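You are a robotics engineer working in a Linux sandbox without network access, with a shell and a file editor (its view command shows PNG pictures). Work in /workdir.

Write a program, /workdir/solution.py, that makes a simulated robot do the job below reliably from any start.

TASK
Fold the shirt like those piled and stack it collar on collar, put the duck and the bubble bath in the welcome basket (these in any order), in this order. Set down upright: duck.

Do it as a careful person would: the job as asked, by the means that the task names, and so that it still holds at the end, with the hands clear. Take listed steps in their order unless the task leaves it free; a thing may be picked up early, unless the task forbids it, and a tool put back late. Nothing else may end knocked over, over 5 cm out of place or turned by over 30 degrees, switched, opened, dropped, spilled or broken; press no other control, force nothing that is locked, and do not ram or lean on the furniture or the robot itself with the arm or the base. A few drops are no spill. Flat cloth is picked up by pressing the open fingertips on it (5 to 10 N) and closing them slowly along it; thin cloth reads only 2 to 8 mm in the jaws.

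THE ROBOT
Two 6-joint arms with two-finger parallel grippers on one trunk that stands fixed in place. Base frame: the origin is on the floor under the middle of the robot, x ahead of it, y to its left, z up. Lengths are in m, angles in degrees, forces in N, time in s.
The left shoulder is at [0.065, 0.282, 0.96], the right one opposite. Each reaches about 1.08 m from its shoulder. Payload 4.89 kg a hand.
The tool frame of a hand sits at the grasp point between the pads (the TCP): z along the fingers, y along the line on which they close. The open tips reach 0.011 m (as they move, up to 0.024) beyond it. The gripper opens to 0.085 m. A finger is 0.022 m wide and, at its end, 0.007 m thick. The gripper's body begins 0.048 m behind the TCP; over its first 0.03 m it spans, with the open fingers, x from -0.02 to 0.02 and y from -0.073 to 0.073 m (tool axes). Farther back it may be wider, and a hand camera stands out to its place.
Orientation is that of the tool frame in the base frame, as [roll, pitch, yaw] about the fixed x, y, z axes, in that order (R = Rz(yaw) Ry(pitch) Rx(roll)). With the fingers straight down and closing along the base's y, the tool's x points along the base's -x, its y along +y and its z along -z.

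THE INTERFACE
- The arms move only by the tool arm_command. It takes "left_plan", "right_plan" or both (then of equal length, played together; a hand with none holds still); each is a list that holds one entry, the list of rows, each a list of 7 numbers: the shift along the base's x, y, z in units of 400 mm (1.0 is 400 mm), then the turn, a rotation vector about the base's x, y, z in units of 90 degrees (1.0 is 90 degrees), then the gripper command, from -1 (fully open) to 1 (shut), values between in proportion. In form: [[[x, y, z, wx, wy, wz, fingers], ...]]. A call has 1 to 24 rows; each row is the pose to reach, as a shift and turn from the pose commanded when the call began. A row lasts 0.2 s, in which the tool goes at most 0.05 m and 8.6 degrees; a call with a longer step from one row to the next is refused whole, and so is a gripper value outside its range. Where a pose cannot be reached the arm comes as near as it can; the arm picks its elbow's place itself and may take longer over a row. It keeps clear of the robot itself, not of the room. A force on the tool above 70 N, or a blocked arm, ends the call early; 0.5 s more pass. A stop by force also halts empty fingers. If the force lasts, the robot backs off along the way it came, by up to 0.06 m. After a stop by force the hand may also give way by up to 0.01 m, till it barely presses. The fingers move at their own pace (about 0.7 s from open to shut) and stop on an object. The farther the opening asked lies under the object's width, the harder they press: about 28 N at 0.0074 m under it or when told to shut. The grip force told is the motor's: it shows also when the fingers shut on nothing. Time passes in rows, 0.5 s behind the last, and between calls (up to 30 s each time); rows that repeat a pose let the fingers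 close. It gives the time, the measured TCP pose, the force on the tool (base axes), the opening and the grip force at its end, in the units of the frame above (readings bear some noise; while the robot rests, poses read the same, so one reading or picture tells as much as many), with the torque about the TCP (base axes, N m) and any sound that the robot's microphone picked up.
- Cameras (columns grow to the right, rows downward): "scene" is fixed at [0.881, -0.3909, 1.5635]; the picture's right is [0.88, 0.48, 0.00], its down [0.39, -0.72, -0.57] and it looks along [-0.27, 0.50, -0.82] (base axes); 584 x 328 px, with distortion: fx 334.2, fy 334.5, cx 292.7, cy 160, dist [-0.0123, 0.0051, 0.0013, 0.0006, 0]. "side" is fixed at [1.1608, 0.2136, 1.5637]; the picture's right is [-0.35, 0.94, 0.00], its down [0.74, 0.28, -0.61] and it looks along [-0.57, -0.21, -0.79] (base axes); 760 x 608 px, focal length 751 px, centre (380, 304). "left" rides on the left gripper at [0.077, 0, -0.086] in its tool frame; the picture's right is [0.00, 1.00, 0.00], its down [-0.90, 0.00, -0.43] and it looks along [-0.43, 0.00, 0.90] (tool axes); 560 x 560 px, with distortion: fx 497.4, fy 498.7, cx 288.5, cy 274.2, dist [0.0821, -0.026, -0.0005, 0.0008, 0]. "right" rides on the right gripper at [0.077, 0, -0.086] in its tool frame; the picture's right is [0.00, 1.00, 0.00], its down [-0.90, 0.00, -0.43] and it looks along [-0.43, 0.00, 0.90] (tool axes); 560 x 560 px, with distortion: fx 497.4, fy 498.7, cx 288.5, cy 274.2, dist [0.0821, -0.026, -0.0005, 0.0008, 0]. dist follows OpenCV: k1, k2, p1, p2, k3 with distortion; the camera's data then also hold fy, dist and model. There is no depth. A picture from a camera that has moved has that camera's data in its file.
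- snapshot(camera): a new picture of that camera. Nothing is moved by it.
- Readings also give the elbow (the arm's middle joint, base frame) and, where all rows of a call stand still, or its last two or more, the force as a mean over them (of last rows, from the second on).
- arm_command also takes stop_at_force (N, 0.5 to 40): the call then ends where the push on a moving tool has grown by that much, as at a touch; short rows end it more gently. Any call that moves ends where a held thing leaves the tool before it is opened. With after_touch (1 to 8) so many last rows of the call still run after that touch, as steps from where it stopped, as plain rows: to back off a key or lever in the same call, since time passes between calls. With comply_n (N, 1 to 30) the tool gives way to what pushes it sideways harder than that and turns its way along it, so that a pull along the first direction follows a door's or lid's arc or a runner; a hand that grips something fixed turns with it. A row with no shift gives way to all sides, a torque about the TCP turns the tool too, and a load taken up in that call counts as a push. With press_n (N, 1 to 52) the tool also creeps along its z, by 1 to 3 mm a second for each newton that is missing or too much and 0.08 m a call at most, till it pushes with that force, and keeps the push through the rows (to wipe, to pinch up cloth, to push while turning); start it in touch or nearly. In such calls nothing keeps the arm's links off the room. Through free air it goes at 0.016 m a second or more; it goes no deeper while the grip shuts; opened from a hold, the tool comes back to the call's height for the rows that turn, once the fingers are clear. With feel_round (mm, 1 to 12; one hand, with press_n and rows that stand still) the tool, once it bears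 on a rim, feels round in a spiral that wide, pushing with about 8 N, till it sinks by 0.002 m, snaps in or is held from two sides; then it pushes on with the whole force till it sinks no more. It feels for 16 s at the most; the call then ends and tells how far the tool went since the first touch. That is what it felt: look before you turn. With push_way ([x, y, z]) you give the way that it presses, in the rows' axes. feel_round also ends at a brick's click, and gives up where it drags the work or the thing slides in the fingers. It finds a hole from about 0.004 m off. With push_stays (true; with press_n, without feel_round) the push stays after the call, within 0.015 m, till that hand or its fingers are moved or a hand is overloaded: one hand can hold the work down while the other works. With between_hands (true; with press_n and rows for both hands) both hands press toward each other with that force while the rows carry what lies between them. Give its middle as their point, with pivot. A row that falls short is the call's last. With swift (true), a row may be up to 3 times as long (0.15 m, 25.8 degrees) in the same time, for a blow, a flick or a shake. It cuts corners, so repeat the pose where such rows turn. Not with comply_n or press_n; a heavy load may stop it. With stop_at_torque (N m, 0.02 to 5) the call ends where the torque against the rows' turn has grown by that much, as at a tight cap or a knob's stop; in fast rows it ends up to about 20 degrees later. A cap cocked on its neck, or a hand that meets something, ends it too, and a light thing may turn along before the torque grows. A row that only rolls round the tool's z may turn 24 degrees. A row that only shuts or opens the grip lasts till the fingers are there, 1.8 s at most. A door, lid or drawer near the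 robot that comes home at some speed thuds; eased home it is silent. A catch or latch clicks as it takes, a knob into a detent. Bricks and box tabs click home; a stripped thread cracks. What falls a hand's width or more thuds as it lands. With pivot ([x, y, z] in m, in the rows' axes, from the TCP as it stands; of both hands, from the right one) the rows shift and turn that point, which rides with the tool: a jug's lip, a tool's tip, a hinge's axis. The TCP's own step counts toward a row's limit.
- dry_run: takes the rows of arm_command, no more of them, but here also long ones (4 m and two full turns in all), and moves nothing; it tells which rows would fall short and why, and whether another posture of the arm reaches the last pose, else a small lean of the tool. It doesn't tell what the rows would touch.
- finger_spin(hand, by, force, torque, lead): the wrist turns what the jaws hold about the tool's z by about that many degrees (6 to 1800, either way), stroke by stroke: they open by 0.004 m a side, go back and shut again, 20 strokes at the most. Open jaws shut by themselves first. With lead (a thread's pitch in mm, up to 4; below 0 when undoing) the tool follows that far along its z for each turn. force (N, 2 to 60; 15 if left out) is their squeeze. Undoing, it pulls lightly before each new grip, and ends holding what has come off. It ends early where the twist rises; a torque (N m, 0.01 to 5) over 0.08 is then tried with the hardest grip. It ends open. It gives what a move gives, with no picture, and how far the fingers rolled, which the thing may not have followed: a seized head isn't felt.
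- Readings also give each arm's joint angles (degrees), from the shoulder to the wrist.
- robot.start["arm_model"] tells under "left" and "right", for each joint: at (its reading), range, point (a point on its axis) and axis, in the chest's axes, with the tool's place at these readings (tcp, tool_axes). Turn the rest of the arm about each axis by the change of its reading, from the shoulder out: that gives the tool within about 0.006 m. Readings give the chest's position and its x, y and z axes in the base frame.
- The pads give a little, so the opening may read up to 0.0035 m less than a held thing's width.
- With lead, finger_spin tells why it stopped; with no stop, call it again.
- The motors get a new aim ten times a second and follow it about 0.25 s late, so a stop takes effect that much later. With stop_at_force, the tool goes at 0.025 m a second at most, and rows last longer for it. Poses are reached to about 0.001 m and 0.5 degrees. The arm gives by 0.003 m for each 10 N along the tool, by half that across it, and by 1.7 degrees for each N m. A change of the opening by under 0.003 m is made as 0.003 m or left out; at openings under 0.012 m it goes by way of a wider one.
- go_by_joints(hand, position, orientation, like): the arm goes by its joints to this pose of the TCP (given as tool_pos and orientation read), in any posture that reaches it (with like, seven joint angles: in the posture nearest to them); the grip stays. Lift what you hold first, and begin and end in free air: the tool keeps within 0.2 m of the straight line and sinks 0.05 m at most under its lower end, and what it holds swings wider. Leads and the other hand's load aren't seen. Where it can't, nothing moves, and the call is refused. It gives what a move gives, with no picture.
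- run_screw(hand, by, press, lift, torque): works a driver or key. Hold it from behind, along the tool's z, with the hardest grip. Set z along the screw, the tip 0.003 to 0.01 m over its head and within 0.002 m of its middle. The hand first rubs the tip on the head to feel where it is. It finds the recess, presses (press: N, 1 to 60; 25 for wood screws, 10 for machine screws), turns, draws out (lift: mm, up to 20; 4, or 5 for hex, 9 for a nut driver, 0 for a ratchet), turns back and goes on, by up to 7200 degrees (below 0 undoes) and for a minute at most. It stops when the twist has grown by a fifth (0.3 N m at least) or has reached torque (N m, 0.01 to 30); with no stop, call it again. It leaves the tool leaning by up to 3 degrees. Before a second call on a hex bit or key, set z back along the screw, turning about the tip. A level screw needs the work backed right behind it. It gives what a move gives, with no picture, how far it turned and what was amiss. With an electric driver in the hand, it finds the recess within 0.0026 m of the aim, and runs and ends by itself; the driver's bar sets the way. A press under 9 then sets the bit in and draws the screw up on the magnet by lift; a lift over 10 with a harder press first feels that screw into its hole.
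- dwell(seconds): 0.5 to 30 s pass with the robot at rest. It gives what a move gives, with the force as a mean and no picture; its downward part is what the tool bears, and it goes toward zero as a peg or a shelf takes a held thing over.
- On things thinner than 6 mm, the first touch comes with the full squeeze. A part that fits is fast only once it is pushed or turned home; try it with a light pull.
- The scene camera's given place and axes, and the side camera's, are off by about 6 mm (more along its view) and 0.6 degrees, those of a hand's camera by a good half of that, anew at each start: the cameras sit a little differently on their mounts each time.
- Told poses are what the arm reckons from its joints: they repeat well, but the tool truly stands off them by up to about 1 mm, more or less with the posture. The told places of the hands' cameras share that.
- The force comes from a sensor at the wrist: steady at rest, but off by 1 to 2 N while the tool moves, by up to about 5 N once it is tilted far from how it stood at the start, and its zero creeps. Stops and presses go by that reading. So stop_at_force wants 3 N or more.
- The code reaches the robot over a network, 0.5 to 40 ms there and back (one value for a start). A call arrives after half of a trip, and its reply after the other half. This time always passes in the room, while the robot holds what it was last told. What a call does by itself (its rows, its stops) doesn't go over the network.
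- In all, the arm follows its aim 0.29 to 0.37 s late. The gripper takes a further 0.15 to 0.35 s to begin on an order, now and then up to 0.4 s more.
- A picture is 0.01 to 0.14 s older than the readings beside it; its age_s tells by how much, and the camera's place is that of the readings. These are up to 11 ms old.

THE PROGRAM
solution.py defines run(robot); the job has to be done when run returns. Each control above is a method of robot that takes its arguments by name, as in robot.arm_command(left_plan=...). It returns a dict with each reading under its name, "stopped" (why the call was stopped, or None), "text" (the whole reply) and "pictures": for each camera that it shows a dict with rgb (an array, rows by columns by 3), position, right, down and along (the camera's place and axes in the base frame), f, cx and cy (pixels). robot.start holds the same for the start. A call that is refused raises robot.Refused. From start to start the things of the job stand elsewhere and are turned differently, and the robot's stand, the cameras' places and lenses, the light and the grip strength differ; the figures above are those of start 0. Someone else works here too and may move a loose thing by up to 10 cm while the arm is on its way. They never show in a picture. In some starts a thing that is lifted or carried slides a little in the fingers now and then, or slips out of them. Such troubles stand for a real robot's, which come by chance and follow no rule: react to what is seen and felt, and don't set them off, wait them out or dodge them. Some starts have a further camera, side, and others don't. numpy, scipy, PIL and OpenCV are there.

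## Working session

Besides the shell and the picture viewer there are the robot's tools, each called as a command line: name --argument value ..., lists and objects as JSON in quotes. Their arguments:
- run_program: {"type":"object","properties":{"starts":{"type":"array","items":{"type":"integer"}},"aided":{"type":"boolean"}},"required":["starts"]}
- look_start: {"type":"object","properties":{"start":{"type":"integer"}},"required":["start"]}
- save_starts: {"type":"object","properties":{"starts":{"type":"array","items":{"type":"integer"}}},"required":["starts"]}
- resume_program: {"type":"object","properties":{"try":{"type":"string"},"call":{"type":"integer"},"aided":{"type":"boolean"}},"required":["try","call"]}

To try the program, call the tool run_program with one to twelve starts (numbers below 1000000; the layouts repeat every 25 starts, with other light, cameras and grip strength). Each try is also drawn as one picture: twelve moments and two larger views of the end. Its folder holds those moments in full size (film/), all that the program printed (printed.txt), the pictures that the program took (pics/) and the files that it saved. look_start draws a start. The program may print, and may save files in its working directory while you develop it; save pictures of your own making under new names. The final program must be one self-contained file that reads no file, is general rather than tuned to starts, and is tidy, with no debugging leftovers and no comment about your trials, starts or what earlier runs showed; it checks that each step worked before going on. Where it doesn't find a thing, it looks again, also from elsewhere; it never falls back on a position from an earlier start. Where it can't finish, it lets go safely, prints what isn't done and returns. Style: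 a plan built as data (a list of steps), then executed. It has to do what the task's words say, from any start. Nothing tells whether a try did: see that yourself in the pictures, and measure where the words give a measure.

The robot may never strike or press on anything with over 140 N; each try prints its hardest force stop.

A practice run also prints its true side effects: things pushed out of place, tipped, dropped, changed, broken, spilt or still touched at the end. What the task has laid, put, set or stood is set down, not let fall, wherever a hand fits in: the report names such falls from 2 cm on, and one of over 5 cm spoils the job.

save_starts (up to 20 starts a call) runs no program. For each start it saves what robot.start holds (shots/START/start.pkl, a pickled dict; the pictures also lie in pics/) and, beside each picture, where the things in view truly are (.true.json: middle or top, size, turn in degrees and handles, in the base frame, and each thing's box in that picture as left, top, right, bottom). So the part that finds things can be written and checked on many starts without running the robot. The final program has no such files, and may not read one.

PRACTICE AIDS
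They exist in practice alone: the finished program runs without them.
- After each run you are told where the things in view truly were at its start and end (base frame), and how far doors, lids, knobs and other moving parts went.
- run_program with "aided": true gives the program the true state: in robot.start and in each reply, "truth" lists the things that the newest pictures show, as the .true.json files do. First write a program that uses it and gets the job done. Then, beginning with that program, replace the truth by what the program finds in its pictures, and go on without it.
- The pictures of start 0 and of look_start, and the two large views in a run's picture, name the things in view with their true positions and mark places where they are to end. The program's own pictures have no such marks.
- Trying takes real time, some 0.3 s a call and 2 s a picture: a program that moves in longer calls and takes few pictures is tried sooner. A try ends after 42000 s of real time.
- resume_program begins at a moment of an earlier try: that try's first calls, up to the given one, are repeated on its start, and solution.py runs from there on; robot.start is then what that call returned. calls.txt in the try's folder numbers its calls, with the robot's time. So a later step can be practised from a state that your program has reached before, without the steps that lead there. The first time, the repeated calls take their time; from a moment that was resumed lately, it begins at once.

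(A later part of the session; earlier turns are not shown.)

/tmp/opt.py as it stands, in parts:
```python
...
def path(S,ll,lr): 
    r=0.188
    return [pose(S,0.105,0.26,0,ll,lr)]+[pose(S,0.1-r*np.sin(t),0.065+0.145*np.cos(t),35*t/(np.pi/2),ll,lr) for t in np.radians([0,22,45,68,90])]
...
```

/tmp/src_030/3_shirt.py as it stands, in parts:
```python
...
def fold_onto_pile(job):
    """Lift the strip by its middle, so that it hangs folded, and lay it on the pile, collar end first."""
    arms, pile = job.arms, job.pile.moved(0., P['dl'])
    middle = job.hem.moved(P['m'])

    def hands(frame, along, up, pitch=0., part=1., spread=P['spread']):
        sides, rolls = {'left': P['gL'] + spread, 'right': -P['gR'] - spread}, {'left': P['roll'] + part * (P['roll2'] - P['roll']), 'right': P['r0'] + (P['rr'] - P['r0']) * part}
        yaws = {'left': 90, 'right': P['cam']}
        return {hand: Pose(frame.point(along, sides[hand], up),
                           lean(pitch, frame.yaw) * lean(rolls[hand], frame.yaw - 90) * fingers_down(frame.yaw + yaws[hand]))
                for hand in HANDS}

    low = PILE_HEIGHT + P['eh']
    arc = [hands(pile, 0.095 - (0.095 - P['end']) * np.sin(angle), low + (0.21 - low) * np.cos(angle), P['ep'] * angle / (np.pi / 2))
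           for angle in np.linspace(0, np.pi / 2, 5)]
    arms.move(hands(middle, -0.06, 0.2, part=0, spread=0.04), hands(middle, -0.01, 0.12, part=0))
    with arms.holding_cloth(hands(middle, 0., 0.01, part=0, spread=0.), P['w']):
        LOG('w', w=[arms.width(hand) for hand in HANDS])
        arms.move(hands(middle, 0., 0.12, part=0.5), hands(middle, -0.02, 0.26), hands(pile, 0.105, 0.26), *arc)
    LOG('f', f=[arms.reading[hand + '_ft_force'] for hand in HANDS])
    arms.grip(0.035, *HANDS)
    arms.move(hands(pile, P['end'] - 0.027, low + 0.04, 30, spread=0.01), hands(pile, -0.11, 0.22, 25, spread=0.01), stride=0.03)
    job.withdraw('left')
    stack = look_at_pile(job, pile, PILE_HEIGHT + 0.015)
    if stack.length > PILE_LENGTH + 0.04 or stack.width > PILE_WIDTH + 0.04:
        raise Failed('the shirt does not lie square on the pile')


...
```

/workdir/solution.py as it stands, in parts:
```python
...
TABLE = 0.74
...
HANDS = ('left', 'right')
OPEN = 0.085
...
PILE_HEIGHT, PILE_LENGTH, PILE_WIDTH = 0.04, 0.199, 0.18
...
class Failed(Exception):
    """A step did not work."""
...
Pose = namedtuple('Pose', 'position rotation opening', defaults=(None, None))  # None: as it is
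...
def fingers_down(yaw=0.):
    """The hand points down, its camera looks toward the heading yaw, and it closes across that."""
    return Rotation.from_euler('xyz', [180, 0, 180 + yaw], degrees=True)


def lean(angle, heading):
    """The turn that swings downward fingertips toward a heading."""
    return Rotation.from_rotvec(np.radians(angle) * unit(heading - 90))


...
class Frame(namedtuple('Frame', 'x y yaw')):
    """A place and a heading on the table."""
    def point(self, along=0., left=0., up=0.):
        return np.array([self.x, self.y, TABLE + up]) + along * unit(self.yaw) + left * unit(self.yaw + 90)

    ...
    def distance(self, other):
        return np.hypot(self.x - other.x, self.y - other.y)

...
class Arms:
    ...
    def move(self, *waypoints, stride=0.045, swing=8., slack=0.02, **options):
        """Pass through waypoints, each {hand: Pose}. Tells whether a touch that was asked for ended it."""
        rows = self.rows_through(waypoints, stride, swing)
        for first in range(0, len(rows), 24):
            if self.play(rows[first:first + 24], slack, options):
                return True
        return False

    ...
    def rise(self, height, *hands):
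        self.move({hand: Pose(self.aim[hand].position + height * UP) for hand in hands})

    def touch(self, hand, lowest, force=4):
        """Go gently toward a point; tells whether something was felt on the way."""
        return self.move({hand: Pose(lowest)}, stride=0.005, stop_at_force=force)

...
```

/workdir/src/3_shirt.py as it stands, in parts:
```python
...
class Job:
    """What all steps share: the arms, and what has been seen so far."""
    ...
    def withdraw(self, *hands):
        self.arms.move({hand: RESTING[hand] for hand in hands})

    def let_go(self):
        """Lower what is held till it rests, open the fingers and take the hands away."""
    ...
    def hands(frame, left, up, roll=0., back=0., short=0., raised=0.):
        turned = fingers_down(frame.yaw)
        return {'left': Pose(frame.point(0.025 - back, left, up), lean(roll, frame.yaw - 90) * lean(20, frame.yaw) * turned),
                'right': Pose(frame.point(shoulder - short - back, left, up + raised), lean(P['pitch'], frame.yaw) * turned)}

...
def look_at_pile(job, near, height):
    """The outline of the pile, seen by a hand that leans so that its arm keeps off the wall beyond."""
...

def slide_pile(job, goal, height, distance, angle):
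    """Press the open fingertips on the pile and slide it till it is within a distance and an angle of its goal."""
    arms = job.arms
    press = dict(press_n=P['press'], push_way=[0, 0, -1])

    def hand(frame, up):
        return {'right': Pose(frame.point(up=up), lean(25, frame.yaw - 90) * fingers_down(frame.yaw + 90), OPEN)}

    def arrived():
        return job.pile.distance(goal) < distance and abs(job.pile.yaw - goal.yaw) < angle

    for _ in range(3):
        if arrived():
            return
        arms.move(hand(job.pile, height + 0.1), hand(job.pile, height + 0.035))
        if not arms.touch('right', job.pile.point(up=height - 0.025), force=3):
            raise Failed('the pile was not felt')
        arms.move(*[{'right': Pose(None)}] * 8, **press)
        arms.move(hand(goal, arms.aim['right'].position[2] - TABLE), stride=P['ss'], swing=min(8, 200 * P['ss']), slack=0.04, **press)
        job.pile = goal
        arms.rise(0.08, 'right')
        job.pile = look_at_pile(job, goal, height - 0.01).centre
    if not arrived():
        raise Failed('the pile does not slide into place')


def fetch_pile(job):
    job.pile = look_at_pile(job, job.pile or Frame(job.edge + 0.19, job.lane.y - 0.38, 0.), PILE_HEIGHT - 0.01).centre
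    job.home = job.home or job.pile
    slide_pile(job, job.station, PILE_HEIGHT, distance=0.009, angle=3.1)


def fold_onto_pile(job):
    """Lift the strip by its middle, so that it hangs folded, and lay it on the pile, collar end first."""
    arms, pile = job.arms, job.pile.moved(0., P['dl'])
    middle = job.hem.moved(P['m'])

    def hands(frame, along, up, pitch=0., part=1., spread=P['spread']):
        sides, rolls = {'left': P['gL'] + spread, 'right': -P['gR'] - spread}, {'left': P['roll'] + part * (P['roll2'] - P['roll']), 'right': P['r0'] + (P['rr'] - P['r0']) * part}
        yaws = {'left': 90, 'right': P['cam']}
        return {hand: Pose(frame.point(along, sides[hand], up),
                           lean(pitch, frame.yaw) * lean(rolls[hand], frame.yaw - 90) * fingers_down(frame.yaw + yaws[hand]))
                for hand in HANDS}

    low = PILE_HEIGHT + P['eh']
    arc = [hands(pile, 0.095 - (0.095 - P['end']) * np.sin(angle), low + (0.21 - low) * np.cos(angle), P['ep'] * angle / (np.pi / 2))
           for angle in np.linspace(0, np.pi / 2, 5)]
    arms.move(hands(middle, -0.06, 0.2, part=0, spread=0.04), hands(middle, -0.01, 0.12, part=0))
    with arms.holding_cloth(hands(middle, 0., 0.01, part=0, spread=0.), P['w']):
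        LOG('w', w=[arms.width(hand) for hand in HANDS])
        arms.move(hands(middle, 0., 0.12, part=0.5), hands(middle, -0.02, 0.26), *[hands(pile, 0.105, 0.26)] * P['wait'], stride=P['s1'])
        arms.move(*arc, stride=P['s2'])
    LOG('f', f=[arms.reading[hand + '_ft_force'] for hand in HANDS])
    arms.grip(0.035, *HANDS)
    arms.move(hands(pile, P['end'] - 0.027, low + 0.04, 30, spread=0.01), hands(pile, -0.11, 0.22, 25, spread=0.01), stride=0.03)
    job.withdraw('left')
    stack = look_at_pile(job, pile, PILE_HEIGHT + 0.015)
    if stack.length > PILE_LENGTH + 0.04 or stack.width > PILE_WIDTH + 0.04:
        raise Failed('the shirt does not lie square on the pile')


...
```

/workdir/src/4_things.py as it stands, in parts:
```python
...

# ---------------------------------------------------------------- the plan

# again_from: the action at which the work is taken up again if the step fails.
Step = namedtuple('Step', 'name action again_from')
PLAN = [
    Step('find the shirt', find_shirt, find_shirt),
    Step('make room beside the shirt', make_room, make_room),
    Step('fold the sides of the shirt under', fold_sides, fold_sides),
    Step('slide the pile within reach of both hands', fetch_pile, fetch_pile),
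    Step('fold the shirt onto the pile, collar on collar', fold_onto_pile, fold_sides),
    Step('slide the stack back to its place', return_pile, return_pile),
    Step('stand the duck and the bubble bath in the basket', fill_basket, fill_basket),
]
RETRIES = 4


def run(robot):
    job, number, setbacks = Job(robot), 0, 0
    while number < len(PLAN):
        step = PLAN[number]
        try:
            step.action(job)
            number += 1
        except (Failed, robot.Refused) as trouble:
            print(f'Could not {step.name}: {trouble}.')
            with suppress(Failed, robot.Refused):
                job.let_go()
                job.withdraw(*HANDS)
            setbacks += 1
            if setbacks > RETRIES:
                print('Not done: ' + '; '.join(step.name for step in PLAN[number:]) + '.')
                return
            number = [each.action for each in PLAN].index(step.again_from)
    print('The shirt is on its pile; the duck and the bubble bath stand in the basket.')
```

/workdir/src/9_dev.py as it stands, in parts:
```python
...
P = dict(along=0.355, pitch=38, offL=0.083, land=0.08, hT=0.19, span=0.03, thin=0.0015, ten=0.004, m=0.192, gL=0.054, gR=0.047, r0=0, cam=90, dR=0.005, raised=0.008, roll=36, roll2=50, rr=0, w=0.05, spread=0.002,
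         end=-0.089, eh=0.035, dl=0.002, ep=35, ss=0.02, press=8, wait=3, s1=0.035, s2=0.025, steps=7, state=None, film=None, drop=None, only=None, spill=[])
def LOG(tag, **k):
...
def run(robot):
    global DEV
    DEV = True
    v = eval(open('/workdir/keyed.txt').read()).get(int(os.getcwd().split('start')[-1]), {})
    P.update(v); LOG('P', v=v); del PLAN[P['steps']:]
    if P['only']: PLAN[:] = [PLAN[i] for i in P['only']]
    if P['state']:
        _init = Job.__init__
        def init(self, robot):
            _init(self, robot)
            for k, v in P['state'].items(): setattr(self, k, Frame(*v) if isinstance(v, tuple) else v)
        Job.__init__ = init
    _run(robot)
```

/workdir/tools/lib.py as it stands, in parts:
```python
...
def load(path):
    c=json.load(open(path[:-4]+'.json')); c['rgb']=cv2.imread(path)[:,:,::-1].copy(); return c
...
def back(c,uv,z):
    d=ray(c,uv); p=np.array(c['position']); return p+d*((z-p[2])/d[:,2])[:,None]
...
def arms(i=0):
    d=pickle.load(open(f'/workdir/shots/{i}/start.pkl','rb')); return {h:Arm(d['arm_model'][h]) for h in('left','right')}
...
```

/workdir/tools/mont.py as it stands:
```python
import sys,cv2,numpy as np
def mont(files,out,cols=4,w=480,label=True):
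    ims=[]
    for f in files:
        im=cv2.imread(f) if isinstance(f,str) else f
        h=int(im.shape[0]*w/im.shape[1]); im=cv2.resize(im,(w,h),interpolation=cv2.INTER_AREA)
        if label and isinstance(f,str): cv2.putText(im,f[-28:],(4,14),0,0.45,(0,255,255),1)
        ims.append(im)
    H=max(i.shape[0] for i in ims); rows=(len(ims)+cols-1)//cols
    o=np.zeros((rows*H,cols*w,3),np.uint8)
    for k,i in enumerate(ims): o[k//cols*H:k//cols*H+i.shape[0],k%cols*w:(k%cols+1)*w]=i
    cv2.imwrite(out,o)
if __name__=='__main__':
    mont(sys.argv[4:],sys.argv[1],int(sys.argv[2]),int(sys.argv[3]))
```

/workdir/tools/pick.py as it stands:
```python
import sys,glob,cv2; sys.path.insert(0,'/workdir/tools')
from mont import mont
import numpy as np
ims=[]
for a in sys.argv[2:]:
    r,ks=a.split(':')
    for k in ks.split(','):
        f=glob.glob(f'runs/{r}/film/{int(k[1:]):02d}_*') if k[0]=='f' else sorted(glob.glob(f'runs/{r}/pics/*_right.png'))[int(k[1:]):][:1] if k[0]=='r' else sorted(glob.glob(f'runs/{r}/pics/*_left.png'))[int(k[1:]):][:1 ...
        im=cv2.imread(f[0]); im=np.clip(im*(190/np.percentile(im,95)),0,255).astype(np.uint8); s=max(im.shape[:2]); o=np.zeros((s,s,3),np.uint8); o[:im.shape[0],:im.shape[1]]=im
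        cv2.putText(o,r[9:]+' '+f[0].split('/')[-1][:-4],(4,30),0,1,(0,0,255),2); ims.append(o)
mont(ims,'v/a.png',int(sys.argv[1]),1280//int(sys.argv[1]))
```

View /workdir/v/a.png

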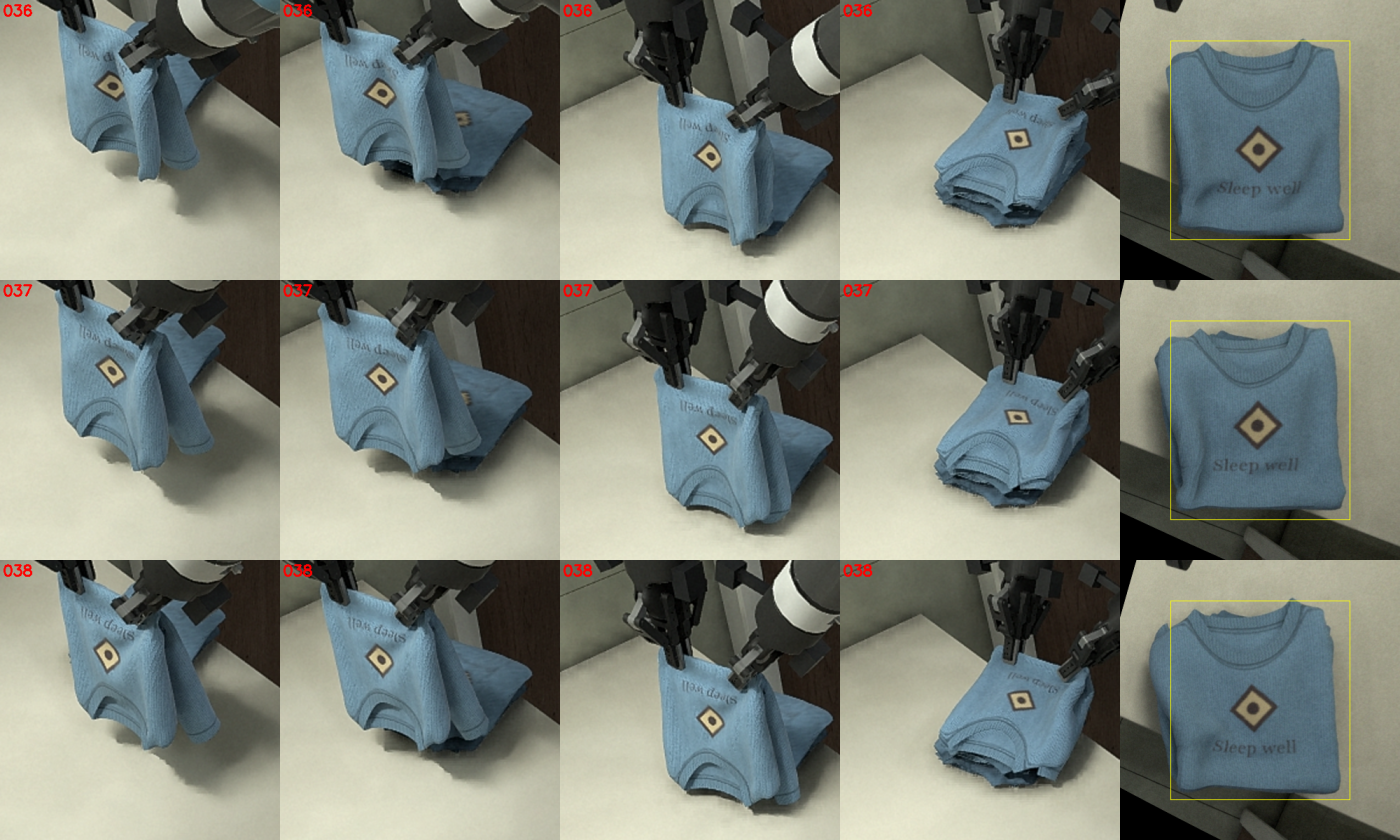

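```bash
cd /workdir && python3 - <<'E'
s=open('src/3_shirt.py').read()
old="""        arms.move(hands(middle, 0., 0.12, part=0.5), hands(middle, -0.02, 0.26), hands(pile, 0.105, 0.26), *arc)
"""
new="""        arms.move(hands(middle, 0., 0.12, part=0.5), hands(middle, -0.02, 0.26), *[hands(pile, 0.105, 0.26)] * P['wait'], stride=P['s1'])
        arms.move(*arc, stride=P['s2'])
"""
assert old in s
s=s.replace(old,new); open('src/3_shirt.py','w').write(s)
s=open('src/9_dev.py').read()
s=s.replace("steps=7, state","wait=3, s1=0.035, s2=0.025, steps=7, state"); open('src/9_dev.py','w').write(s)
K={}
for i,n in enumerate([4026,4035,4037,4040,4041,4043,4044,4045,4048,4033,4028,4027]):
    K[n]=dict(only=[0,2,3,4,5] if n%25 in (1,10,12,15,16,18,19,20,23) else [0,1,2,3,4,5]); 
    if i%2: K[n].update(offL=0.085,hT=0.193,dR=0.003)
open('keyed.txt','w').write(repr(K)); print(list(K))
E
sed -i "s/str(g('P')\[0\]\['v'\])/str({k:v for k,v in g('P')[0]['v'].items() if k not in ('only','state')})/" tools/rep.py; cat src/*.py > solution.py; python3 -m py_compile solution.py
```

```text
[4026, 4035, 4037, 4040, 4041, 4043, 4044, 4045, 4048, 4033, 4028, 4027]
```

run_program --starts '[4026,4035,4037,4040,4041,4043,4044,4045,4048,4033,4028,4027]' --aided true

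```text
start 4026: the program ran to its end; ended at 117 s after 63 calls; force stops 0; side effects: none; picture: runs/039_start4026/film.png
truly, at the start (base frame, m): blue sleep shirt middle [0.895, -0.335, 0.742], its own corners (two of the hem, then the upper outer ends) [[0.685, -0.191, 0.742], [0.695, -0.492, 0.743], [1.004, -0.561, 0.743], [0.988, -0.101, 0.743]], the middle of its top edge [1.075, -0.329, 0.742], 100% lying open; duck middle [0.736, 0.114, 0.767], turned -62.0 degrees; welcome basket top [0.9, 0.065, 0.747], turned 0.0 degrees; bubble bath middle [0.719, 0.004, 0.786], turned 97.0 degrees; folded blue sleep shirt middle [0.79, -0.655, 0.77], turned -82.0 degrees; folded blue sleep shirt middle [0.797, -0.657, 0.75], turned -84.0 degrees
truly, at the end (base frame, m): blue sleep shirt middle [0.769, -0.654, 0.794], its own corners (two of the hem, then the upper outer ends) [[0.837, -0.612, 0.787], [0.84, -0.682, 0.789], [0.813, -0.661, 0.786], [0.822, -0.685, 0.799]], the middle of its top edge [0.877, -0.632, 0.782], 30% lying open; duck middle [0.736, 0.114, 0.767], turned -62.0 degrees; welcome basket top [0.9, 0.065, 0.747], turned 0.0 degrees; bubble bath middle [0.719, 0.004, 0.786], turned 97.0 degrees
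The shirt is on its pile; the duck and the bubble bath stand in the basket.

start 4035: the program ran to its end; ended at 111 s after 62 calls; force stops 0; side effects: none; picture: runs/039_start4035/film.png
truly, at the start (base frame, m): blue sleep shirt middle [0.845, -0.285, 0.742], its own corners (two of the hem, then the upper outer ends) [[0.635, -0.141, 0.742], [0.645, -0.442, 0.743], [0.954, -0.511, 0.743], [0.938, -0.051, 0.743]], the middle of its top edge [1.025, -0.279, 0.742], 100% lying open; duck middle [0.683, 0.184, 0.767], turned 112.0 degrees; welcome basket top [0.85, 0.115, 0.747], turned 0.0 degrees; bubble bath middle [0.68, 0.038, 0.786], turned 104.0 degrees
truly, at the end (base frame, m): blue sleep shirt middle [0.742, -0.623, 0.794], its own corners (two of the hem, then the upper outer ends) [[0.798, -0.563, 0.787], [0.82, -0.632, 0.791], [0.792, -0.595, 0.786], [0.801, -0.638, 0.802]], the middle of its top edge [0.843, -0.594, 0.782], 29% lying open; duck middle [0.683, 0.184, 0.767], turned 112.0 degrees; welcome basket top [0.85, 0.115, 0.747], turned 0.0 degrees; bubble bath middle [0.68, 0.038, 0.786], turned 104.0 degrees
The shirt is on its pile; the duck and the bubble bath stand in the basket.

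start 4037: the program ran to its end; ended at 113 s after 61 calls; force stops 0; side effects: none; picture: runs/039_start4037/film.png
truly, at the start (base frame, m): blue sleep shirt middle [0.845, -0.185, 0.742], its own corners (two of the hem, then the upper outer ends) [[0.635, -0.041, 0.742], [0.645, -0.342, 0.743], [0.954, -0.411, 0.743], [0.938, 0.049, 0.743]], the middle of its top edge [1.025, -0.179, 0.742], 100% lying open; duck middle [0.663, 0.242, 0.767], turned 98.0 degrees; welcome basket top [0.85, 0.215, 0.747], turned 0.0 degrees; bubble bath middle [0.642, 0.161, 0.786], turned 108.0 degrees; welcome basket middle [0.85, 0.215, 0.775], turned 0.0 degrees; folded blue sleep shirt middle [0.792, -0.535, 0.77], turned -101.0 degrees; folded blue sleep shirt middle [0.794, -0.543, 0.75], turned -104.0 degrees
truly, at the end (base frame, m): blue sleep shirt middle [0.771, -0.528, 0.794], its own corners (two of the hem, then the upper outer ends) [[0.847, -0.518, 0.79], [0.841, -0.58, 0.787], [0.818, -0.559, 0.788], [0.806, -0.577, 0.799]], the middle of its top edge [0.877, -0.542, 0.783], 28% lying open; duck middle [0.663, 0.242, 0.767], turned 98.0 degrees; welcome basket top [0.85, 0.215, 0.747], turned 0.0 degrees; bubble bath middle [0.642, 0.161, 0.786], turned 108.0 degrees
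The shirt is on its pile; the duck and the bubble bath stand in the basket.

start 4040: the program ran to its end; ended at 115 s after 60 calls; force stops 0; side effects: none; picture: runs/039_start4040/film.png
truly, at the start (base frame, m): blue sleep shirt middle [0.895, -0.185, 0.742], its own corners (two of the hem, then the upper outer ends) [[0.685, -0.041, 0.742], [0.695, -0.342, 0.743], [1.004, -0.411, 0.743], [0.988, 0.049, 0.743]], the middle of its top edge [1.075, -0.179, 0.742], 100% lying open; duck middle [0.745, 0.24, 0.767], turned 178.0 degrees; welcome basket top [0.9, 0.215, 0.747], turned 0.0 degrees; bubble bath middle [0.721, 0.131, 0.786], turned 128.0 degrees; welcome basket middle [0.9, 0.215, 0.775], turned 0.0 degrees
truly, at the end (base frame, m): blue sleep shirt middle [0.816, -0.54, 0.793], its own corners (two of the hem, then the upper outer ends) [[0.882, -0.503, 0.789], [0.89, -0.572, 0.785], [0.858, -0.535, 0.786], [0.871, -0.55, 0.792]], the middle of its top edge [0.923, -0.542, 0.782], 29% lying open; duck middle [0.745, 0.24, 0.767], turned 178.0 degrees; welcome basket top [0.9, 0.215, 0.747], turned 0.0 degrees; bubble bath middle [0.721, 0.131, 0.786], turned 128.0 degrees
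The shirt is on its pile; the duck and the bubble bath stand in the basket.

start 4041: the program ran to its end; ended at 113 s after 60 calls; force stops 0; side effects: none; picture: runs/039_start4041/film.png
truly, at the start (base frame, m): blue sleep shirt middle [0.895, -0.135, 0.742], its own corners (two of the hem, then the upper outer ends) [[0.685, 0.009, 0.742], [0.695, -0.292, 0.743], [1.004, -0.361, 0.743], [0.988, 0.099, 0.743]], the middle of its top edge [1.075, -0.129, 0.742], 100% lying open; duck middle [0.749, 0.211, 0.767], turned -83.0 degrees; welcome basket top [0.9, 0.265, 0.747], turned 0.0 degrees; bubble bath middle [0.745, 0.371, 0.786], turned -9.0 degrees
truly, at the end (base frame, m): blue sleep shirt middle [0.81, -0.485, 0.794], its own corners (two of the hem, then the upper outer ends) [[0.859, -0.421, 0.791], [0.895, -0.487, 0.789], [0.864, -0.481, 0.786], [0.867, -0.494, 0.802]], the middle of its top edge [0.899, -0.426, 0.782], 29% lying open; duck middle [0.749, 0.211, 0.767], turned -83.0 degrees; welcome basket top [0.9, 0.265, 0.747], turned 0.0 degrees; bubble bath middle [0.745, 0.371, 0.786], turned -9.0 degrees
The shirt is on its pile; the duck and the bubble bath stand in the basket.

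start 4043: the program ran to its end; ended at 108 s after 60 calls; force stops 0; side effects: none; picture: runs/039_start4043/film.png
truly, at the start (base frame, m): blue sleep shirt middle [0.845, -0.185, 0.742], its own corners (two of the hem, then the upper outer ends) [[0.635, -0.041, 0.742], [0.645, -0.342, 0.743], [0.954, -0.411, 0.743], [0.938, 0.049, 0.743]], the middle of its top edge [1.025, -0.179, 0.742], 100% lying open; duck middle [0.683, 0.263, 0.767], turned 123.0 degrees; welcome basket top [0.85, 0.215, 0.747], turned 0.0 degrees; bubble bath middle [0.689, 0.096, 0.786], turned -93.0 degrees; welcome basket middle [0.85, 0.215, 0.775], turned 0.0 degrees; folded blue sleep shirt middle [0.77, -0.511, 0.77], turned -90.0 degrees
truly, at the end (base frame, m): blue sleep shirt middle [0.749, -0.506, 0.794], its own corners (two of the hem, then the upper outer ends) [[0.825, -0.477, 0.789], [0.822, -0.549, 0.789], [0.798, -0.514, 0.785], [0.8, -0.537, 0.796]], the middle of its top edge [0.853, -0.5, 0.782], 29% lying open; duck middle [0.683, 0.263, 0.767], turned 123.0 degrees; welcome basket top [0.85, 0.215, 0.747], turned 0.0 degrees; bubble bath middle [0.689, 0.096, 0.786], turned -93.0 degrees
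The shirt is on its pile; the duck and the bubble bath stand in the basket.

start 4044: the program ran to its end; ended at 109 s after 60 calls; force stops 0; side effects: none; picture: runs/039_start4044/film.png
truly, at the start (base frame, m): blue sleep shirt middle [0.845, -0.185, 0.742], its own corners (two of the hem, then the upper outer ends) [[0.635, -0.041, 0.742], [0.645, -0.342, 0.743], [0.954, -0.411, 0.743], [0.938, 0.049, 0.743]], the middle of its top edge [1.025, -0.179, 0.742], 100% lying open; duck middle [0.694, 0.272, 0.767], turned 102.0 degrees; welcome basket top [0.85, 0.215, 0.747], turned 0.0 degrees; bubble bath middle [0.656, 0.198, 0.786], turned 6.0 degrees; welcome basket middle [0.85, 0.215, 0.775], turned 0.0 degrees
truly, at the end (base frame, m): blue sleep shirt middle [0.749, -0.497, 0.794], its own corners (two of the hem, then the upper outer ends) [[0.832, -0.452, 0.791], [0.833, -0.527, 0.791], [0.775, -0.477, 0.792], [0.797, -0.529, 0.803]], the middle of its top edge [0.848, -0.481, 0.783], 27% lying open; duck middle [0.694, 0.272, 0.767], turned 102.0 degrees; welcome basket top [0.85, 0.215, 0.747], turned 0.0 degrees; bubble bath middle [0.656, 0.198, 0.786], turned 6.0 degrees
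The shirt is on its pile; the duck and the bubble bath stand in the basket.

start 4045: the program ran to its end; ended at 124 s after 62 calls; force stops 0; side effects: none; picture: runs/039_start4045/film.png
truly, at the start (base frame, m): blue sleep shirt middle [0.845, -0.335, 0.742], its own corners (two of the hem, then the upper outer ends) [[0.635, -0.191, 0.742], [0.645, -0.492, 0.743], [0.954, -0.561, 0.743], [0.938, -0.101, 0.743]], the middle of its top edge [1.025, -0.329, 0.742], 100% lying open; duck middle [0.663, 0.153, 0.767], turned -59.0 degrees; welcome basket top [0.85, 0.065, 0.747], turned 0.0 degrees; bubble bath middle [0.688, 0.037, 0.786], turned 165.0 degrees; welcome basket middle [0.85, 0.065, 0.775], turned 0.0 degrees
truly, at the end (base frame, m): blue sleep shirt middle [0.746, -0.679, 0.793], its own corners (two of the hem, then the upper outer ends) [[0.82, -0.633, 0.789], [0.826, -0.728, 0.787], [0.789, -0.679, 0.785], [0.795, -0.717, 0.794]], the middle of its top edge [0.852, -0.675, 0.782], 29% lying open; duck middle [0.663, 0.153, 0.767], turned -59.0 degrees; welcome basket top [0.85, 0.065, 0.747], turned 0.0 degrees; bubble bath middle [0.688, 0.037, 0.786], turned 165.0 degrees
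The shirt is on its pile; the duck and the bubble bath stand in the basket.

start 4048: the program ran to its end; ended at 117 s after 62 calls; force stops 0; side effects: none; picture: runs/039_start4048/film.png
truly, at the start (base frame, m): blue sleep shirt middle [0.895, -0.285, 0.742], its own corners (two of the hem, then the upper outer ends) [[0.685, -0.141, 0.742], [0.695, -0.442, 0.743], [1.004, -0.511, 0.743], [0.988, -0.051, 0.743]], the middle of its top edge [1.075, -0.279, 0.742], 100% lying open; duck middle [0.725, 0.205, 0.767], turned -166.0 degrees; welcome basket top [0.9, 0.115, 0.747], turned 0.0 degrees; bubble bath middle [0.732, 0.123, 0.786], turned -94.0 degrees
truly, at the end (base frame, m): blue sleep shirt middle [0.845, -0.627, 0.794], its own corners (two of the hem, then the upper outer ends) [[0.935, -0.617, 0.792], [0.907, -0.689, 0.789], [0.886, -0.663, 0.787], [0.876, -0.679, 0.801]], the middle of its top edge [0.948, -0.65, 0.782], 28% lying open; duck middle [0.725, 0.205, 0.767], turned -166.0 degrees; welcome basket top [0.9, 0.115, 0.747], turned 0.0 degrees; bubble bath middle [0.732, 0.123, 0.786], turned -94.0 degrees
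The shirt is on its pile; the duck and the bubble bath stand in the basket.

start 4033: the program ran to its end; ended at 164 s after 100 calls; force stops 0; side effects: none; picture: runs/039_start4033/film.png
truly, at the start (base frame, m): blue sleep shirt middle [0.845, -0.235, 0.742], its own corners (two of the hem, then the upper outer ends) [[0.635, -0.091, 0.742], [0.645, -0.392, 0.743], [0.954, -0.461, 0.743], [0.938, -0.001, 0.743]], the middle of its top edge [1.025, -0.229, 0.742], 100% lying open; duck middle [0.674, 0.176, 0.767], turned 6.0 degrees; welcome basket top [0.85, 0.165, 0.747], turned 0.0 degrees; bubble bath middle [0.704, 0.006, 0.786], turned 127.0 degrees; folded blue sleep shirt middle [0.84, -0.599, 0.77], turned -107.0 degrees; folded blue sleep shirt middle [0.841, -0.608, 0.75], turned -109.0 degrees
truly, at the end (base frame, m): blue sleep shirt middle [0.83, -0.59, 0.794], its own corners (two of the hem, then the upper outer ends) [[0.93, -0.558, 0.786], [0.908, -0.662, 0.79], [0.865, -0.622, 0.79], [0.861, -0.637, 0.805]], the middle of its top edge [0.924, -0.618, 0.782], 29% lying open; duck middle [0.674, 0.176, 0.767], turned 6.0 degrees; welcome basket top [0.85, 0.165, 0.747], turned 0.0 degrees; bubble bath middle [0.675, 0.069, 0.786], turned 96.0 degrees
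The shirt is on its pile; the duck and the bubble bath stand in the basket.

start 4028: the program ran to its end; ended at 166 s after 99 calls; force stops 0; side effects: none; picture: runs/039_start4028/film.png
truly, at the start (base frame, m): blue sleep shirt middle [0.895, -0.235, 0.742], its own corners (two of the hem, then the upper outer ends) [[0.685, -0.091, 0.742], [0.695, -0.392, 0.743], [1.004, -0.461, 0.743], [0.988, -0.001, 0.743]], the middle of its top edge [1.075, -0.229, 0.742], 100% lying open; duck middle [0.742, 0.147, 0.767], turned -22.0 degrees; welcome basket top [0.9, 0.165, 0.747], turned 0.0 degrees; bubble bath middle [0.793, 0.016, 0.786], turned 163.0 degrees; folded blue sleep shirt middle [0.861, -0.578, 0.77], turned -113.0 degrees; folded blue sleep shirt middle [0.86, -0.587, 0.75], turned -116.0 degrees
truly, at the end (base frame, m): blue sleep shirt middle [0.844, -0.566, 0.794], its own corners (two of the hem, then the upper outer ends) [[0.936, -0.546, 0.785], [0.899, -0.631, 0.789], [0.88, -0.609, 0.788], [0.869, -0.626, 0.799]], the middle of its top edge [0.945, -0.598, 0.782], 29% lying open; duck middle [0.742, 0.147, 0.767], turned -22.0 degrees; welcome basket top [0.9, 0.165, 0.747], turned 0.0 degrees; bubble bath middle [0.699, 0.069, 0.786], turned 134.0 degrees
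The shirt is on its pile; the duck and the bubble bath stand in the basket.

start 4027: the program ran to its end; ended at 169 s after 100 calls; force stops 0; side effects: none; picture: runs/039_start4027/film.png
truly, at the start (base frame, m): blue sleep shirt middle [0.895, -0.335, 0.742], its own corners (two of the hem, then the upper outer ends) [[0.685, -0.191, 0.742], [0.695, -0.492, 0.743], [1.004, -0.561, 0.743], [0.988, -0.101, 0.743]], the middle of its top edge [1.075, -0.329, 0.742], 100% lying open; duck middle [0.739, 0.105, 0.767], turned 159.0 degrees; welcome basket top [0.9, 0.065, 0.747], turned 0.0 degrees; bubble bath middle [0.756, -0.046, 0.786], turned 45.0 degrees; welcome basket middle [0.9, 0.065, 0.775], turned 0.0 degrees
truly, at the end (base frame, m): blue sleep shirt middle [0.797, -0.677, 0.794], its own corners (two of the hem, then the upper outer ends) [[0.876, -0.656, 0.786], [0.866, -0.734, 0.793], [0.838, -0.685, 0.785], [0.84, -0.713, 0.792]], the middle of its top edge [0.903, -0.684, 0.782], 28% lying open; duck middle [0.739, 0.105, 0.767], turned 159.0 degrees; welcome basket top [0.9, 0.065, 0.747], turned 0.0 degrees; bubble bath middle [0.698, 0.03, 0.786], turned 14.0 degrees
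The shirt is on its pile; the duck and the bubble bath stand in the basket.
```

```bash
cd /workdir && python3 tools/rep.py ni 039 | cut -c1-220
```

```text
039:4026 {} strip 178 w7,7 seen 219x188 C 85,83 82,-88 -92,81 -102,-76 neck 91,-3 hem 56,25 45,-44 top 42
039:4027 {offL:.85,hT:0.193,dR:.03} strip 171 w7,8 seen 203x188 C 78,84 79,-83 -91,83 -97,-77 neck 88,-8 hem 60,19 53,-59 top 44
039:4028 {} strip 175 w6,8 seen 210x187 C 85,84 86,-81 -87,75 -96,-81 neck 92,3 hem 65,48 60,-44 top 42
039:4033 {offL:.85,hT:0.193,dR:.03} strip 172 w8,7 seen 204x188 C 86,78 82,-92 -87,76 -98,-84 neck 89,-12 hem 83,48 83,-58 top 38
039:4035 {offL:.85,hT:0.193,dR:.03} strip 170 w8,8 seen 202x183 C 74,92 92,-76 -94,75 -90,-79 neck 92,-2 hem 59,42 58,-31 top 43
039:4037 {} strip 173 w8,8 seen 208x176 C 82,84 86,-84 -94,74 -96,-85 neck 92,-1 hem 59,18 63,-44 top 42
039:4040 {offL:.85,hT:0.193,dR:.03} strip 175 w8,8 seen 208x192 C 76,83 88,-95 -89,74 -95,-83 neck 90,-20 hem 54,24 54,-46 top 42
039:4041 {} strip 176 w7,7 seen 210x179 C 79,85 87,-79 -94,75 -102,-85 neck 89,4 hem 57,28 55,-47 top 46
039:4043 {offL:.85,hT:0.193,dR:.03} strip 172 w7,7 seen 203x183 C 69,95 85,-84 -95,76 -99,-86 neck 87,3 hem 59,26 56,-46 top 40
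039:4044 {} strip 172 w7,7 seen 198x181 C 80,80 86,-81 -85,76 -95,-83 neck 87,-5 hem 77,26 65,-48 top 40
039:4045 {offL:.85,hT:0.193,dR:.03} strip 171 w8,7 seen 203x183 C 76,93 83,-84 -98,78 -99,-79 neck 89,-1 hem 59,43 60,-52 top 36
039:4048 {} strip 172 w8,8 seen 202x178 C 77,87 87,-81 -94,77 -98,-85 neck 89,4 hem 68,32 61,-45 top 39
```

View /workdir/v/a.png

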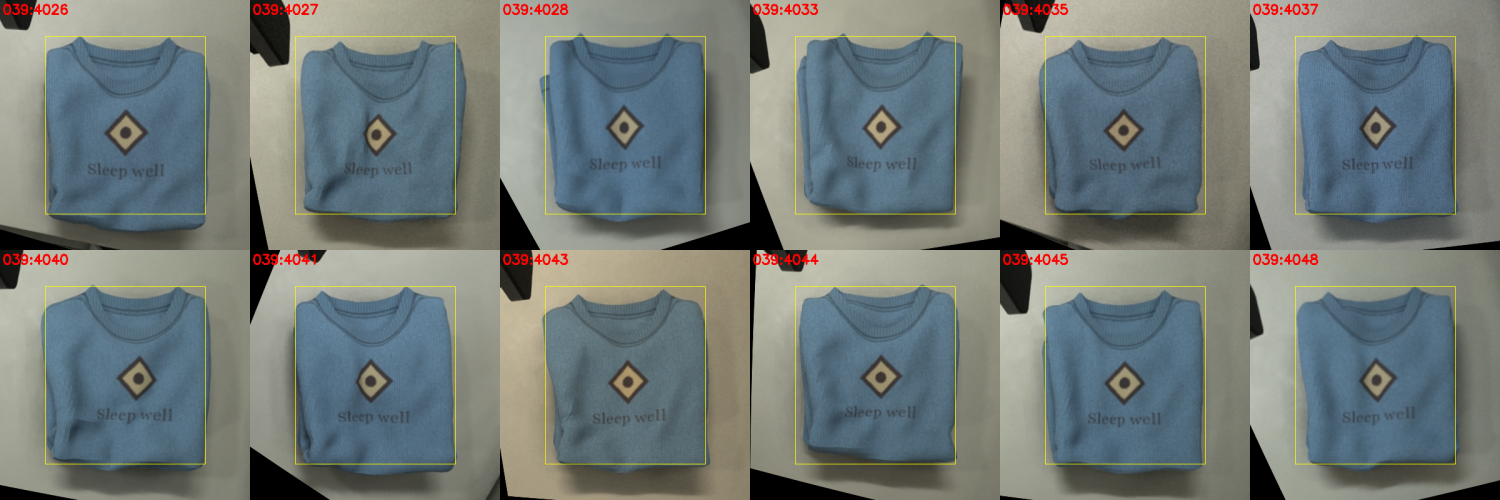

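```bash
cd /workdir && python3 - <<'E'
s=open('src/3_shirt.py').read()
s=s.replace("hands(pile, 0.095 - (0.095 - P['end']) * np.sin(angle)","hands(pile, P['a0'] - (P['a0'] - P['end']) * np.sin(angle)").replace("[hands(pile, 0.105, 0.26)]","[hands(pile, P['a1'], P['h1'])]")
open('src/3_shirt.py','w').write(s)
s=open('src/9_dev.py').read()
s=s.replace("wait=3,","a0=0.095, a1=0.105, h1=0.26, wait=3,"); open('src/9_dev.py','w').write(s)
E
for v in "a0=0.095,a1=0.105" "a0=0.11,a1=0.112" "a0=0.118,a1=0.118,h1=0.255"; do echo $v; V="dict($v)" SELF=0.02 OMP_NUM_THREADS=1 python3 tools/mock.py "[1,6,5,20]" 2>&1 | sed -e 's/\[.*rows [0-9]*//' | grep @ ; done
```

```text
a0=0.095,a1=0.105
6 (0.895 -0.285)  reachr -4@fetch_pile:2
a0=0.11,a1=0.112
6 (0.895 -0.285)  reachr -4@fetch_pile:2
a0=0.118,a1=0.118,h1=0.255
6 (0.895 -0.285)  reachr -4@fetch_pile:2
```

```bash
cd /workdir && python3 - <<'E'
import sys,glob,json; sys.path.insert(0,'tools')
from lib import *
G={}; exec(''.join(open(f).read() for f in sorted(glob.glob('/workdir/src/*.py'))),G)
F=G['Frame']
for r in ('035_start4001','035_start4009','035_start4000'):
    o=[]
    for f in sorted(glob.glob(f'runs/{r}/pics/*_left.png'))[1:]:
        c=load(f)
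        for k in ('position','right','down','along'): c[k]=np.array(c[k])
        p=G['see_patch'](c,G['DUCK'],F(0.8,0.12,0),0.3)
        o.append('%s z%.2f %s'%(f[-12:-9],c['position'][2],'-' if p is None else '(%.3f %.3f)'%p[:2]))
    print(r,'; '.join(o))
E
```

```text
035_start4001 010 z1.24 (0.737 0.113); 013 z1.24 (0.737 0.113); 015 z1.24 (0.737 0.113); 017 z1.00 (0.733 0.116); 020 z1.00 (0.736 0.120); 022 z1.00 (0.732 0.108); 025 z1.00 -; 092 z1.23 (0.736 0.114); 094 z1.23 (0.736 0.114); 096 z1.23 (0.736 0.114); 098 z1.00 (0.733 0.116); 101 z1.00 (0.735 0.120); 103 z1.00 (0.732 0.108); 105 z1.00 -; 108 z0.99 (0.735 0.114); 118 z1.23 (0.763 0.161); 120 z1.23 (0.763 0.162); 122 z1.23 (0.763 0.162); 124 z1.00 (0.761 0.165); 127 z1.00 (0.762 0.169); 129 z1.00 -; 131 z1.00 -; 134 z0.99 (0.761 0.165); 145 z1.24 (0.912 0.037); 148 z1.24 (0.913 0.037); 150 z1.24 (0.913 0.037); 152 z1.00 (0.915 0.036); 154 z1.00 (0.919 0.040); 156 z1.00 (0.914 0.040); 159 z1.00 -; 161 z0.99 (0.912 0.040); 172 z1.24 (0.913 0.037); 174 z1.24 (0.913 0.037); 176 z1.24 (0.913 0.037); 179 z1.00 (0.915 0.036); 181 z1.00 (0.919 0.040); 183 z1.00 (0.915 0.036); 185 z1.00 (0.919 0.038)
035_start4009 010 z1.24 (0.744 0.250); 012 z1.24 (0.744 0.250); 014 z1.24 (0.744 0.250); 017 z1.00 (0.746 0.253); 019 z1.00 (0.742 0.257); 022 z1.00 -; 024 z1.00 -; 041 z1.24 (0.744 0.250); 043 z1.24 (0.744 0.251); 045 z1.24 (0.744 0.251); 048 z1.00 (0.746 0.253); 050 z1.00 (0.742 0.257); 053 z1.00 -; 055 z1.00 -; 119 z1.23 (0.745 0.250); 121 z1.23 (0.744 0.250); 123 z1.23 (0.744 0.251); 125 z1.00 (0.746 0.253); 127 z1.00 (0.742 0.257); 130 z1.00 -; 132 z1.00 -; 134 z0.99 (0.746 0.260); 141 z1.24 (0.692 0.242); 143 z1.24 (0.692 0.242); 145 z1.24 (0.692 0.242); 147 z1.00 (0.693 0.244); 150 z1.00 (0.688 0.248); 152 z1.00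 -; 154 z1.00 -; 156 z0.99 (0.692 0.250); 168 z1.24 (0.911 0.133); 170 z1.24 (0.910 0.132); 172 z1.24 (0.910 0.132); 174 z1.00 (0.916 0.132); 177 z1.00 (0.915 0.135); 179 z1.00 (0.915 0.135); 181 z1.00 -; 183 z0.99 (0.916 0.136); 195 z1.24 (0.910 0.132); 197 z1.24 (0.911 0.133); 199 z1.24 (0.911 0.133); 201 z1.00 (0.916 0.133); 203 z1.00 (0.915 0.135); 205 z1.00 (0.915 0.132); 207 z1.00 (0.915 0.136)
035_start4000 010 z1.24 (0.780 0.014); 012 z1.24 (0.780 0.014); 014 z1.24 (0.780 0.014); 016 z1.00 (0.779 0.013); 019 z1.00 (0.786 0.020); 021 z1.00 -; 024 z1.00 (0.778 0.030); 026 z0.99 (0.785 0.018); 038 z1.24 (0.672 0.122); 041 z1.24 (0.673 0.121); 043 z1.24 (0.673 0.121); 045 z1.00 (0.670 0.120); 047 z1.00 (0.675 0.127); 050 z1.00 -; 052 z1.00 (0.673 0.132); 118 z1.23 (0.672 0.121); 120 z1.23 (0.673 0.121); 122 z1.23 (0.672 0.121); 124 z1.00 (0.669 0.120); 126 z1.00 (0.676 0.128); 129 z1.00 -; 131 z1.00 (0.673 0.131); 133 z0.99 (0.671 0.124); 145 z1.24 (0.868 0.185); 147 z1.24 (0.870 0.185); 149 z1.24 (0.870 0.185); 151 z1.00 (0.871 0.185); 154 z1.00 (0.873 0.189); 156 z1.00 (0.874 0.188); 158 z1.00 (0.870 0.191); 160 z0.99 (0.871 0.189); 172 z1.24 (0.868 0.184); 174 z1.24 (0.870 0.185); 176 z1.24 (0.869 0.185); 178 z1.00 (0.870 0.185); 181 z1.00 (0.872 0.188); 183 z1.00 (0.869 0.186); 185 z1.00 (0.873 0.187)
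```

```bash
cd /workdir && sed -n 108,126p runs/035_start4000/calls.txt | tr '\n' ';'; echo; sed -n 108,128p runs/035_start4003/calls.txt | tr '\n' ';'; ls runs/035_start4000/film; python3 tools/pick.py 4 035_start4000:l16,l17,l19,l20 | head; ls runs/035_start4000/pics/*_left.png | wc -l
```

```text
108 165.3 s snapshot;109 166.9 s arm_command;110 166.9 s snapshot;111 169.0 s arm_command;112 172.0 s arm_command;113 174.1 s arm_command;114 176.5 s arm_command;115 180.4 s arm_command;116 181.8 s arm_command;117 183.1 s arm_command;118 183.9 s arm_command;119 186.1 s arm_command;120 186.1 s snapshot;121 187.0 s arm_command;122 187.0 s snapshot;123 187.8 s arm_command;124 187.8 s snapshot;125 189.9 s arm_command;126 189.9 s snapshot;
108 172.6 s snapshot;109 173.7 s arm_command;110 176.9 s arm_command;111 179.0 s arm_command;112 181.8 s arm_command;113 185.8 s arm_command;114 187.0 s arm_command;115 188.3 s arm_command;116 189.1 s arm_command;117 191.3 s arm_command;118 191.3 s snapshot;119 192.2 s arm_command;120 192.2 s snapshot;121 193.1 s arm_command;122 193.1 s snapshot;123 194.8 s arm_command;124 194.8 s snapshot;125 197.3 s arm_command;126 197.3 s snapshot;127 201.8 s arm_command;128 201.8 s snapshot;00_0s.png
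01_21s.png
02_33s.png
03_54s.png
04_76s.png
05_93s.png
06_106s.png
07_126s.png
08_151s.png
09_182s.png
10_203s.png
11_235s.png
39
```

```bash
cd /workdir && sed -n 21,36p runs/035_start4000/calls.txt | tr '\n' ';'; echo; sed -n 21,36p runs/035_start4007/calls.txt | tr '\n' ';'; python3 tools/pick.py 3 035_start4000:f1,f2,l8
```

```text
21 21.2 s snapshot;22 23.1 s arm_command;23 23.1 s snapshot;24 24.7 s arm_command;25 27.7 s arm_command;26 28.9 s arm_command;27 30.9 s arm_command;28 31.8 s arm_command;29 33.1 s arm_command;30 34.5 s arm_command;31 36.0 s arm_command;32 37.8 s arm_command;33 37.8 s snapshot;34 38.7 s arm_command;35 38.7 s snapshot;36 39.5 s arm_command;
21 21.1 s snapshot;22 23.5 s arm_command;23 23.5 s snapshot;24 25.7 s arm_command;25 28.8 s arm_command;26 30.0 s arm_command;27 31.7 s arm_command;28 33.6 s arm_command;29 35.1 s arm_command;30 36.4 s arm_command;31 38.0 s arm_command;32 39.9 s arm_command;33 39.9 s snapshot;34 40.8 s arm_command;35 40.8 s snapshot;36 41.8 s arm_command;
```

```bash
cd /workdir && python3 - <<'E'
s=open('src/3_shirt.py').read()
old=s[s.index("def slide_pile("):s.index("def fold_onto_pile(")]
new='''def slide_pile(job, goal, height, distance, angle):
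    """Press the open fingertips on the pile and slide it till it is within a distance and an angle of its goal."""
    arms = job.arms
    press = dict(press_n=8, push_way=[0, 0, -1])

    def hand(frame, up):
        return {'right': Pose(frame.point(up=up), lean(25, frame.yaw - 90) * fingers_down(frame.yaw + 90), OPEN)}

    def arrived():
        job.pile = look_at_pile(job, job.pile, height - 0.01).centre
        return job.pile.distance(goal) < distance and abs(job.pile.yaw - goal.yaw) < angle

    for _ in range(3):
        if arrived():
            return
        arms.move(hand(job.pile, height + 0.1), hand(job.pile, height + 0.035))
        if not arms.touch('right', job.pile.point(up=height - 0.025), force=3):
            raise Failed('the pile was not felt')
        arms.move(*[{'right': Pose(None)}] * 8, **press)
        arms.move(hand(goal, arms.aim['right'].position[2] - TABLE), stride=0.02, swing=4., slack=0.04, **press)
        job.pile = goal
        arms.rise(0.08, 'right')
    if not arrived():
        raise Failed('the pile does not slide into place')


def find_pile(job):
    job.home = job.pile = look_at_pile(job, Frame(job.edge + 0.19, job.lane.y - 0.38, 0.), PILE_HEIGHT - 0.01).centre


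def fetch_pile(job):
    slide_pile(job, job.station, PILE_HEIGHT, distance=0.009, angle=3.1)


'''
s=s.replace(old,new); open('src/3_shirt.py','w').write(s)
s=open('src/4_things.py').read()
old=s[s.index("# ---------------------------------------------------------------- the plan"):]
new='''# ---------------------------------------------------------------- the plan

# again_from: the action at which the work is taken up again if the step fails.
Step = namedtuple('Step', 'name action again_from')
PLAN = [
    Step('find the shirt', find_shirt, find_shirt),
    Step('make room beside the shirt', make_room, make_room),
    Step('fold the sides of the shirt under', fold_sides, fold_sides),
    Step('find the pile', find_pile, find_pile),
    Step('slide the pile within reach of both hands', fetch_pile, fetch_pile),
    Step('fold the shirt onto the pile, collar on collar', fold_onto_pile, fold_sides),
    Step('slide the stack back to its place', return_pile, return_pile),
    Step('stand the duck and the bubble bath in the basket', fill_basket, fill_basket),
]
RETRIES = 4


def attempt(job, name, action):
    """Tells whether an action worked. If it did not, the hands let go and draw back."""
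    try:
        action(job)
        return True
    except (Failed, job.arms.robot.Refused) as trouble:
        print(f'Could not {name}: {trouble}.')
    with suppress(Failed, job.arms.robot.Refused):
        job.let_go()
        job.withdraw(*HANDS)
    return False


def run(robot):
    job, number, setbacks = Job(robot), 0, 0
    while number < len(PLAN) and setbacks <= RETRIES:
        step = PLAN[number]
        if attempt(job, step.name, step.action):
            number += 1
        else:
            number, setbacks = [each.action for each in PLAN].index(step.again_from), setbacks + 1
    if number == len(PLAN):
        print('The shirt is on its pile; the duck and the bubble bath are in the basket.')
        return
    if job.pile and job.pile.distance(job.home) > 0.03:
        attempt(job, 'slide the pile back to its place', return_pile)
    print('Not done: ' + '; '.join(step.name for step in PLAN[number:]) + '.')
'''
s=s.replace(old,new); open('src/4_things.py','w').write(s)
s=open('src/3_shirt.py').read()
s=s.replace('''    job.home = job.pile = look_at_pile(job, Frame(job.edge + 0.19, job.lane.y - 0.38, 0.), PILE_HEIGHT - 0.01).centre
''','''    job.pile = look_at_pile(job, job.pile or Frame(job.edge + 0.19, job.lane.y - 0.38, 0.), PILE_HEIGHT - 0.01).centre
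    job.home = job.home or job.pile
''')
open('src/3_shirt.py','w').write(s)
s=open('src/9_dev.py').read()
s=s.replace("steps=7,","steps=8,").replace("ss=0.02, press=8, ",""); open('src/9_dev.py','w').write(s)
K={}
for i,n in enumerate([4051,4060,4062,4065,4066,4068,4069,4070,4073,4076,4085,4090]):
    K[n]=dict(only=[0,2,3,4,5,6])
    K[n].update([dict(a0=0.11,a1=0.112),dict(a0=0.12,a1=0.12,h1=0.255),dict(a0=0.11,a1=0.112,m=0.188,end=-0.092)][i%3])
open('keyed.txt','w').write(repr(K)); print(list(K))
E
cat src/*.py > solution.py; python3 -m py_compile solution.py; SELF=0.02 OMP_NUM_THREADS=1 python3 tools/mock.py "[1,6]"
```

```text
[4051, 4060, 4062, 4065, 4066, 4068, 4069, 4070, 4073, 4076, 4085, 4090]
1 (0.895 -0.335) [0.113, -0.455, 33.0] dL bL  rows 706 
6 (0.895 -0.285) [0.083, -0.434, 30.399] dL dL bL  rows 771 reachr -4@find_pile:2
```

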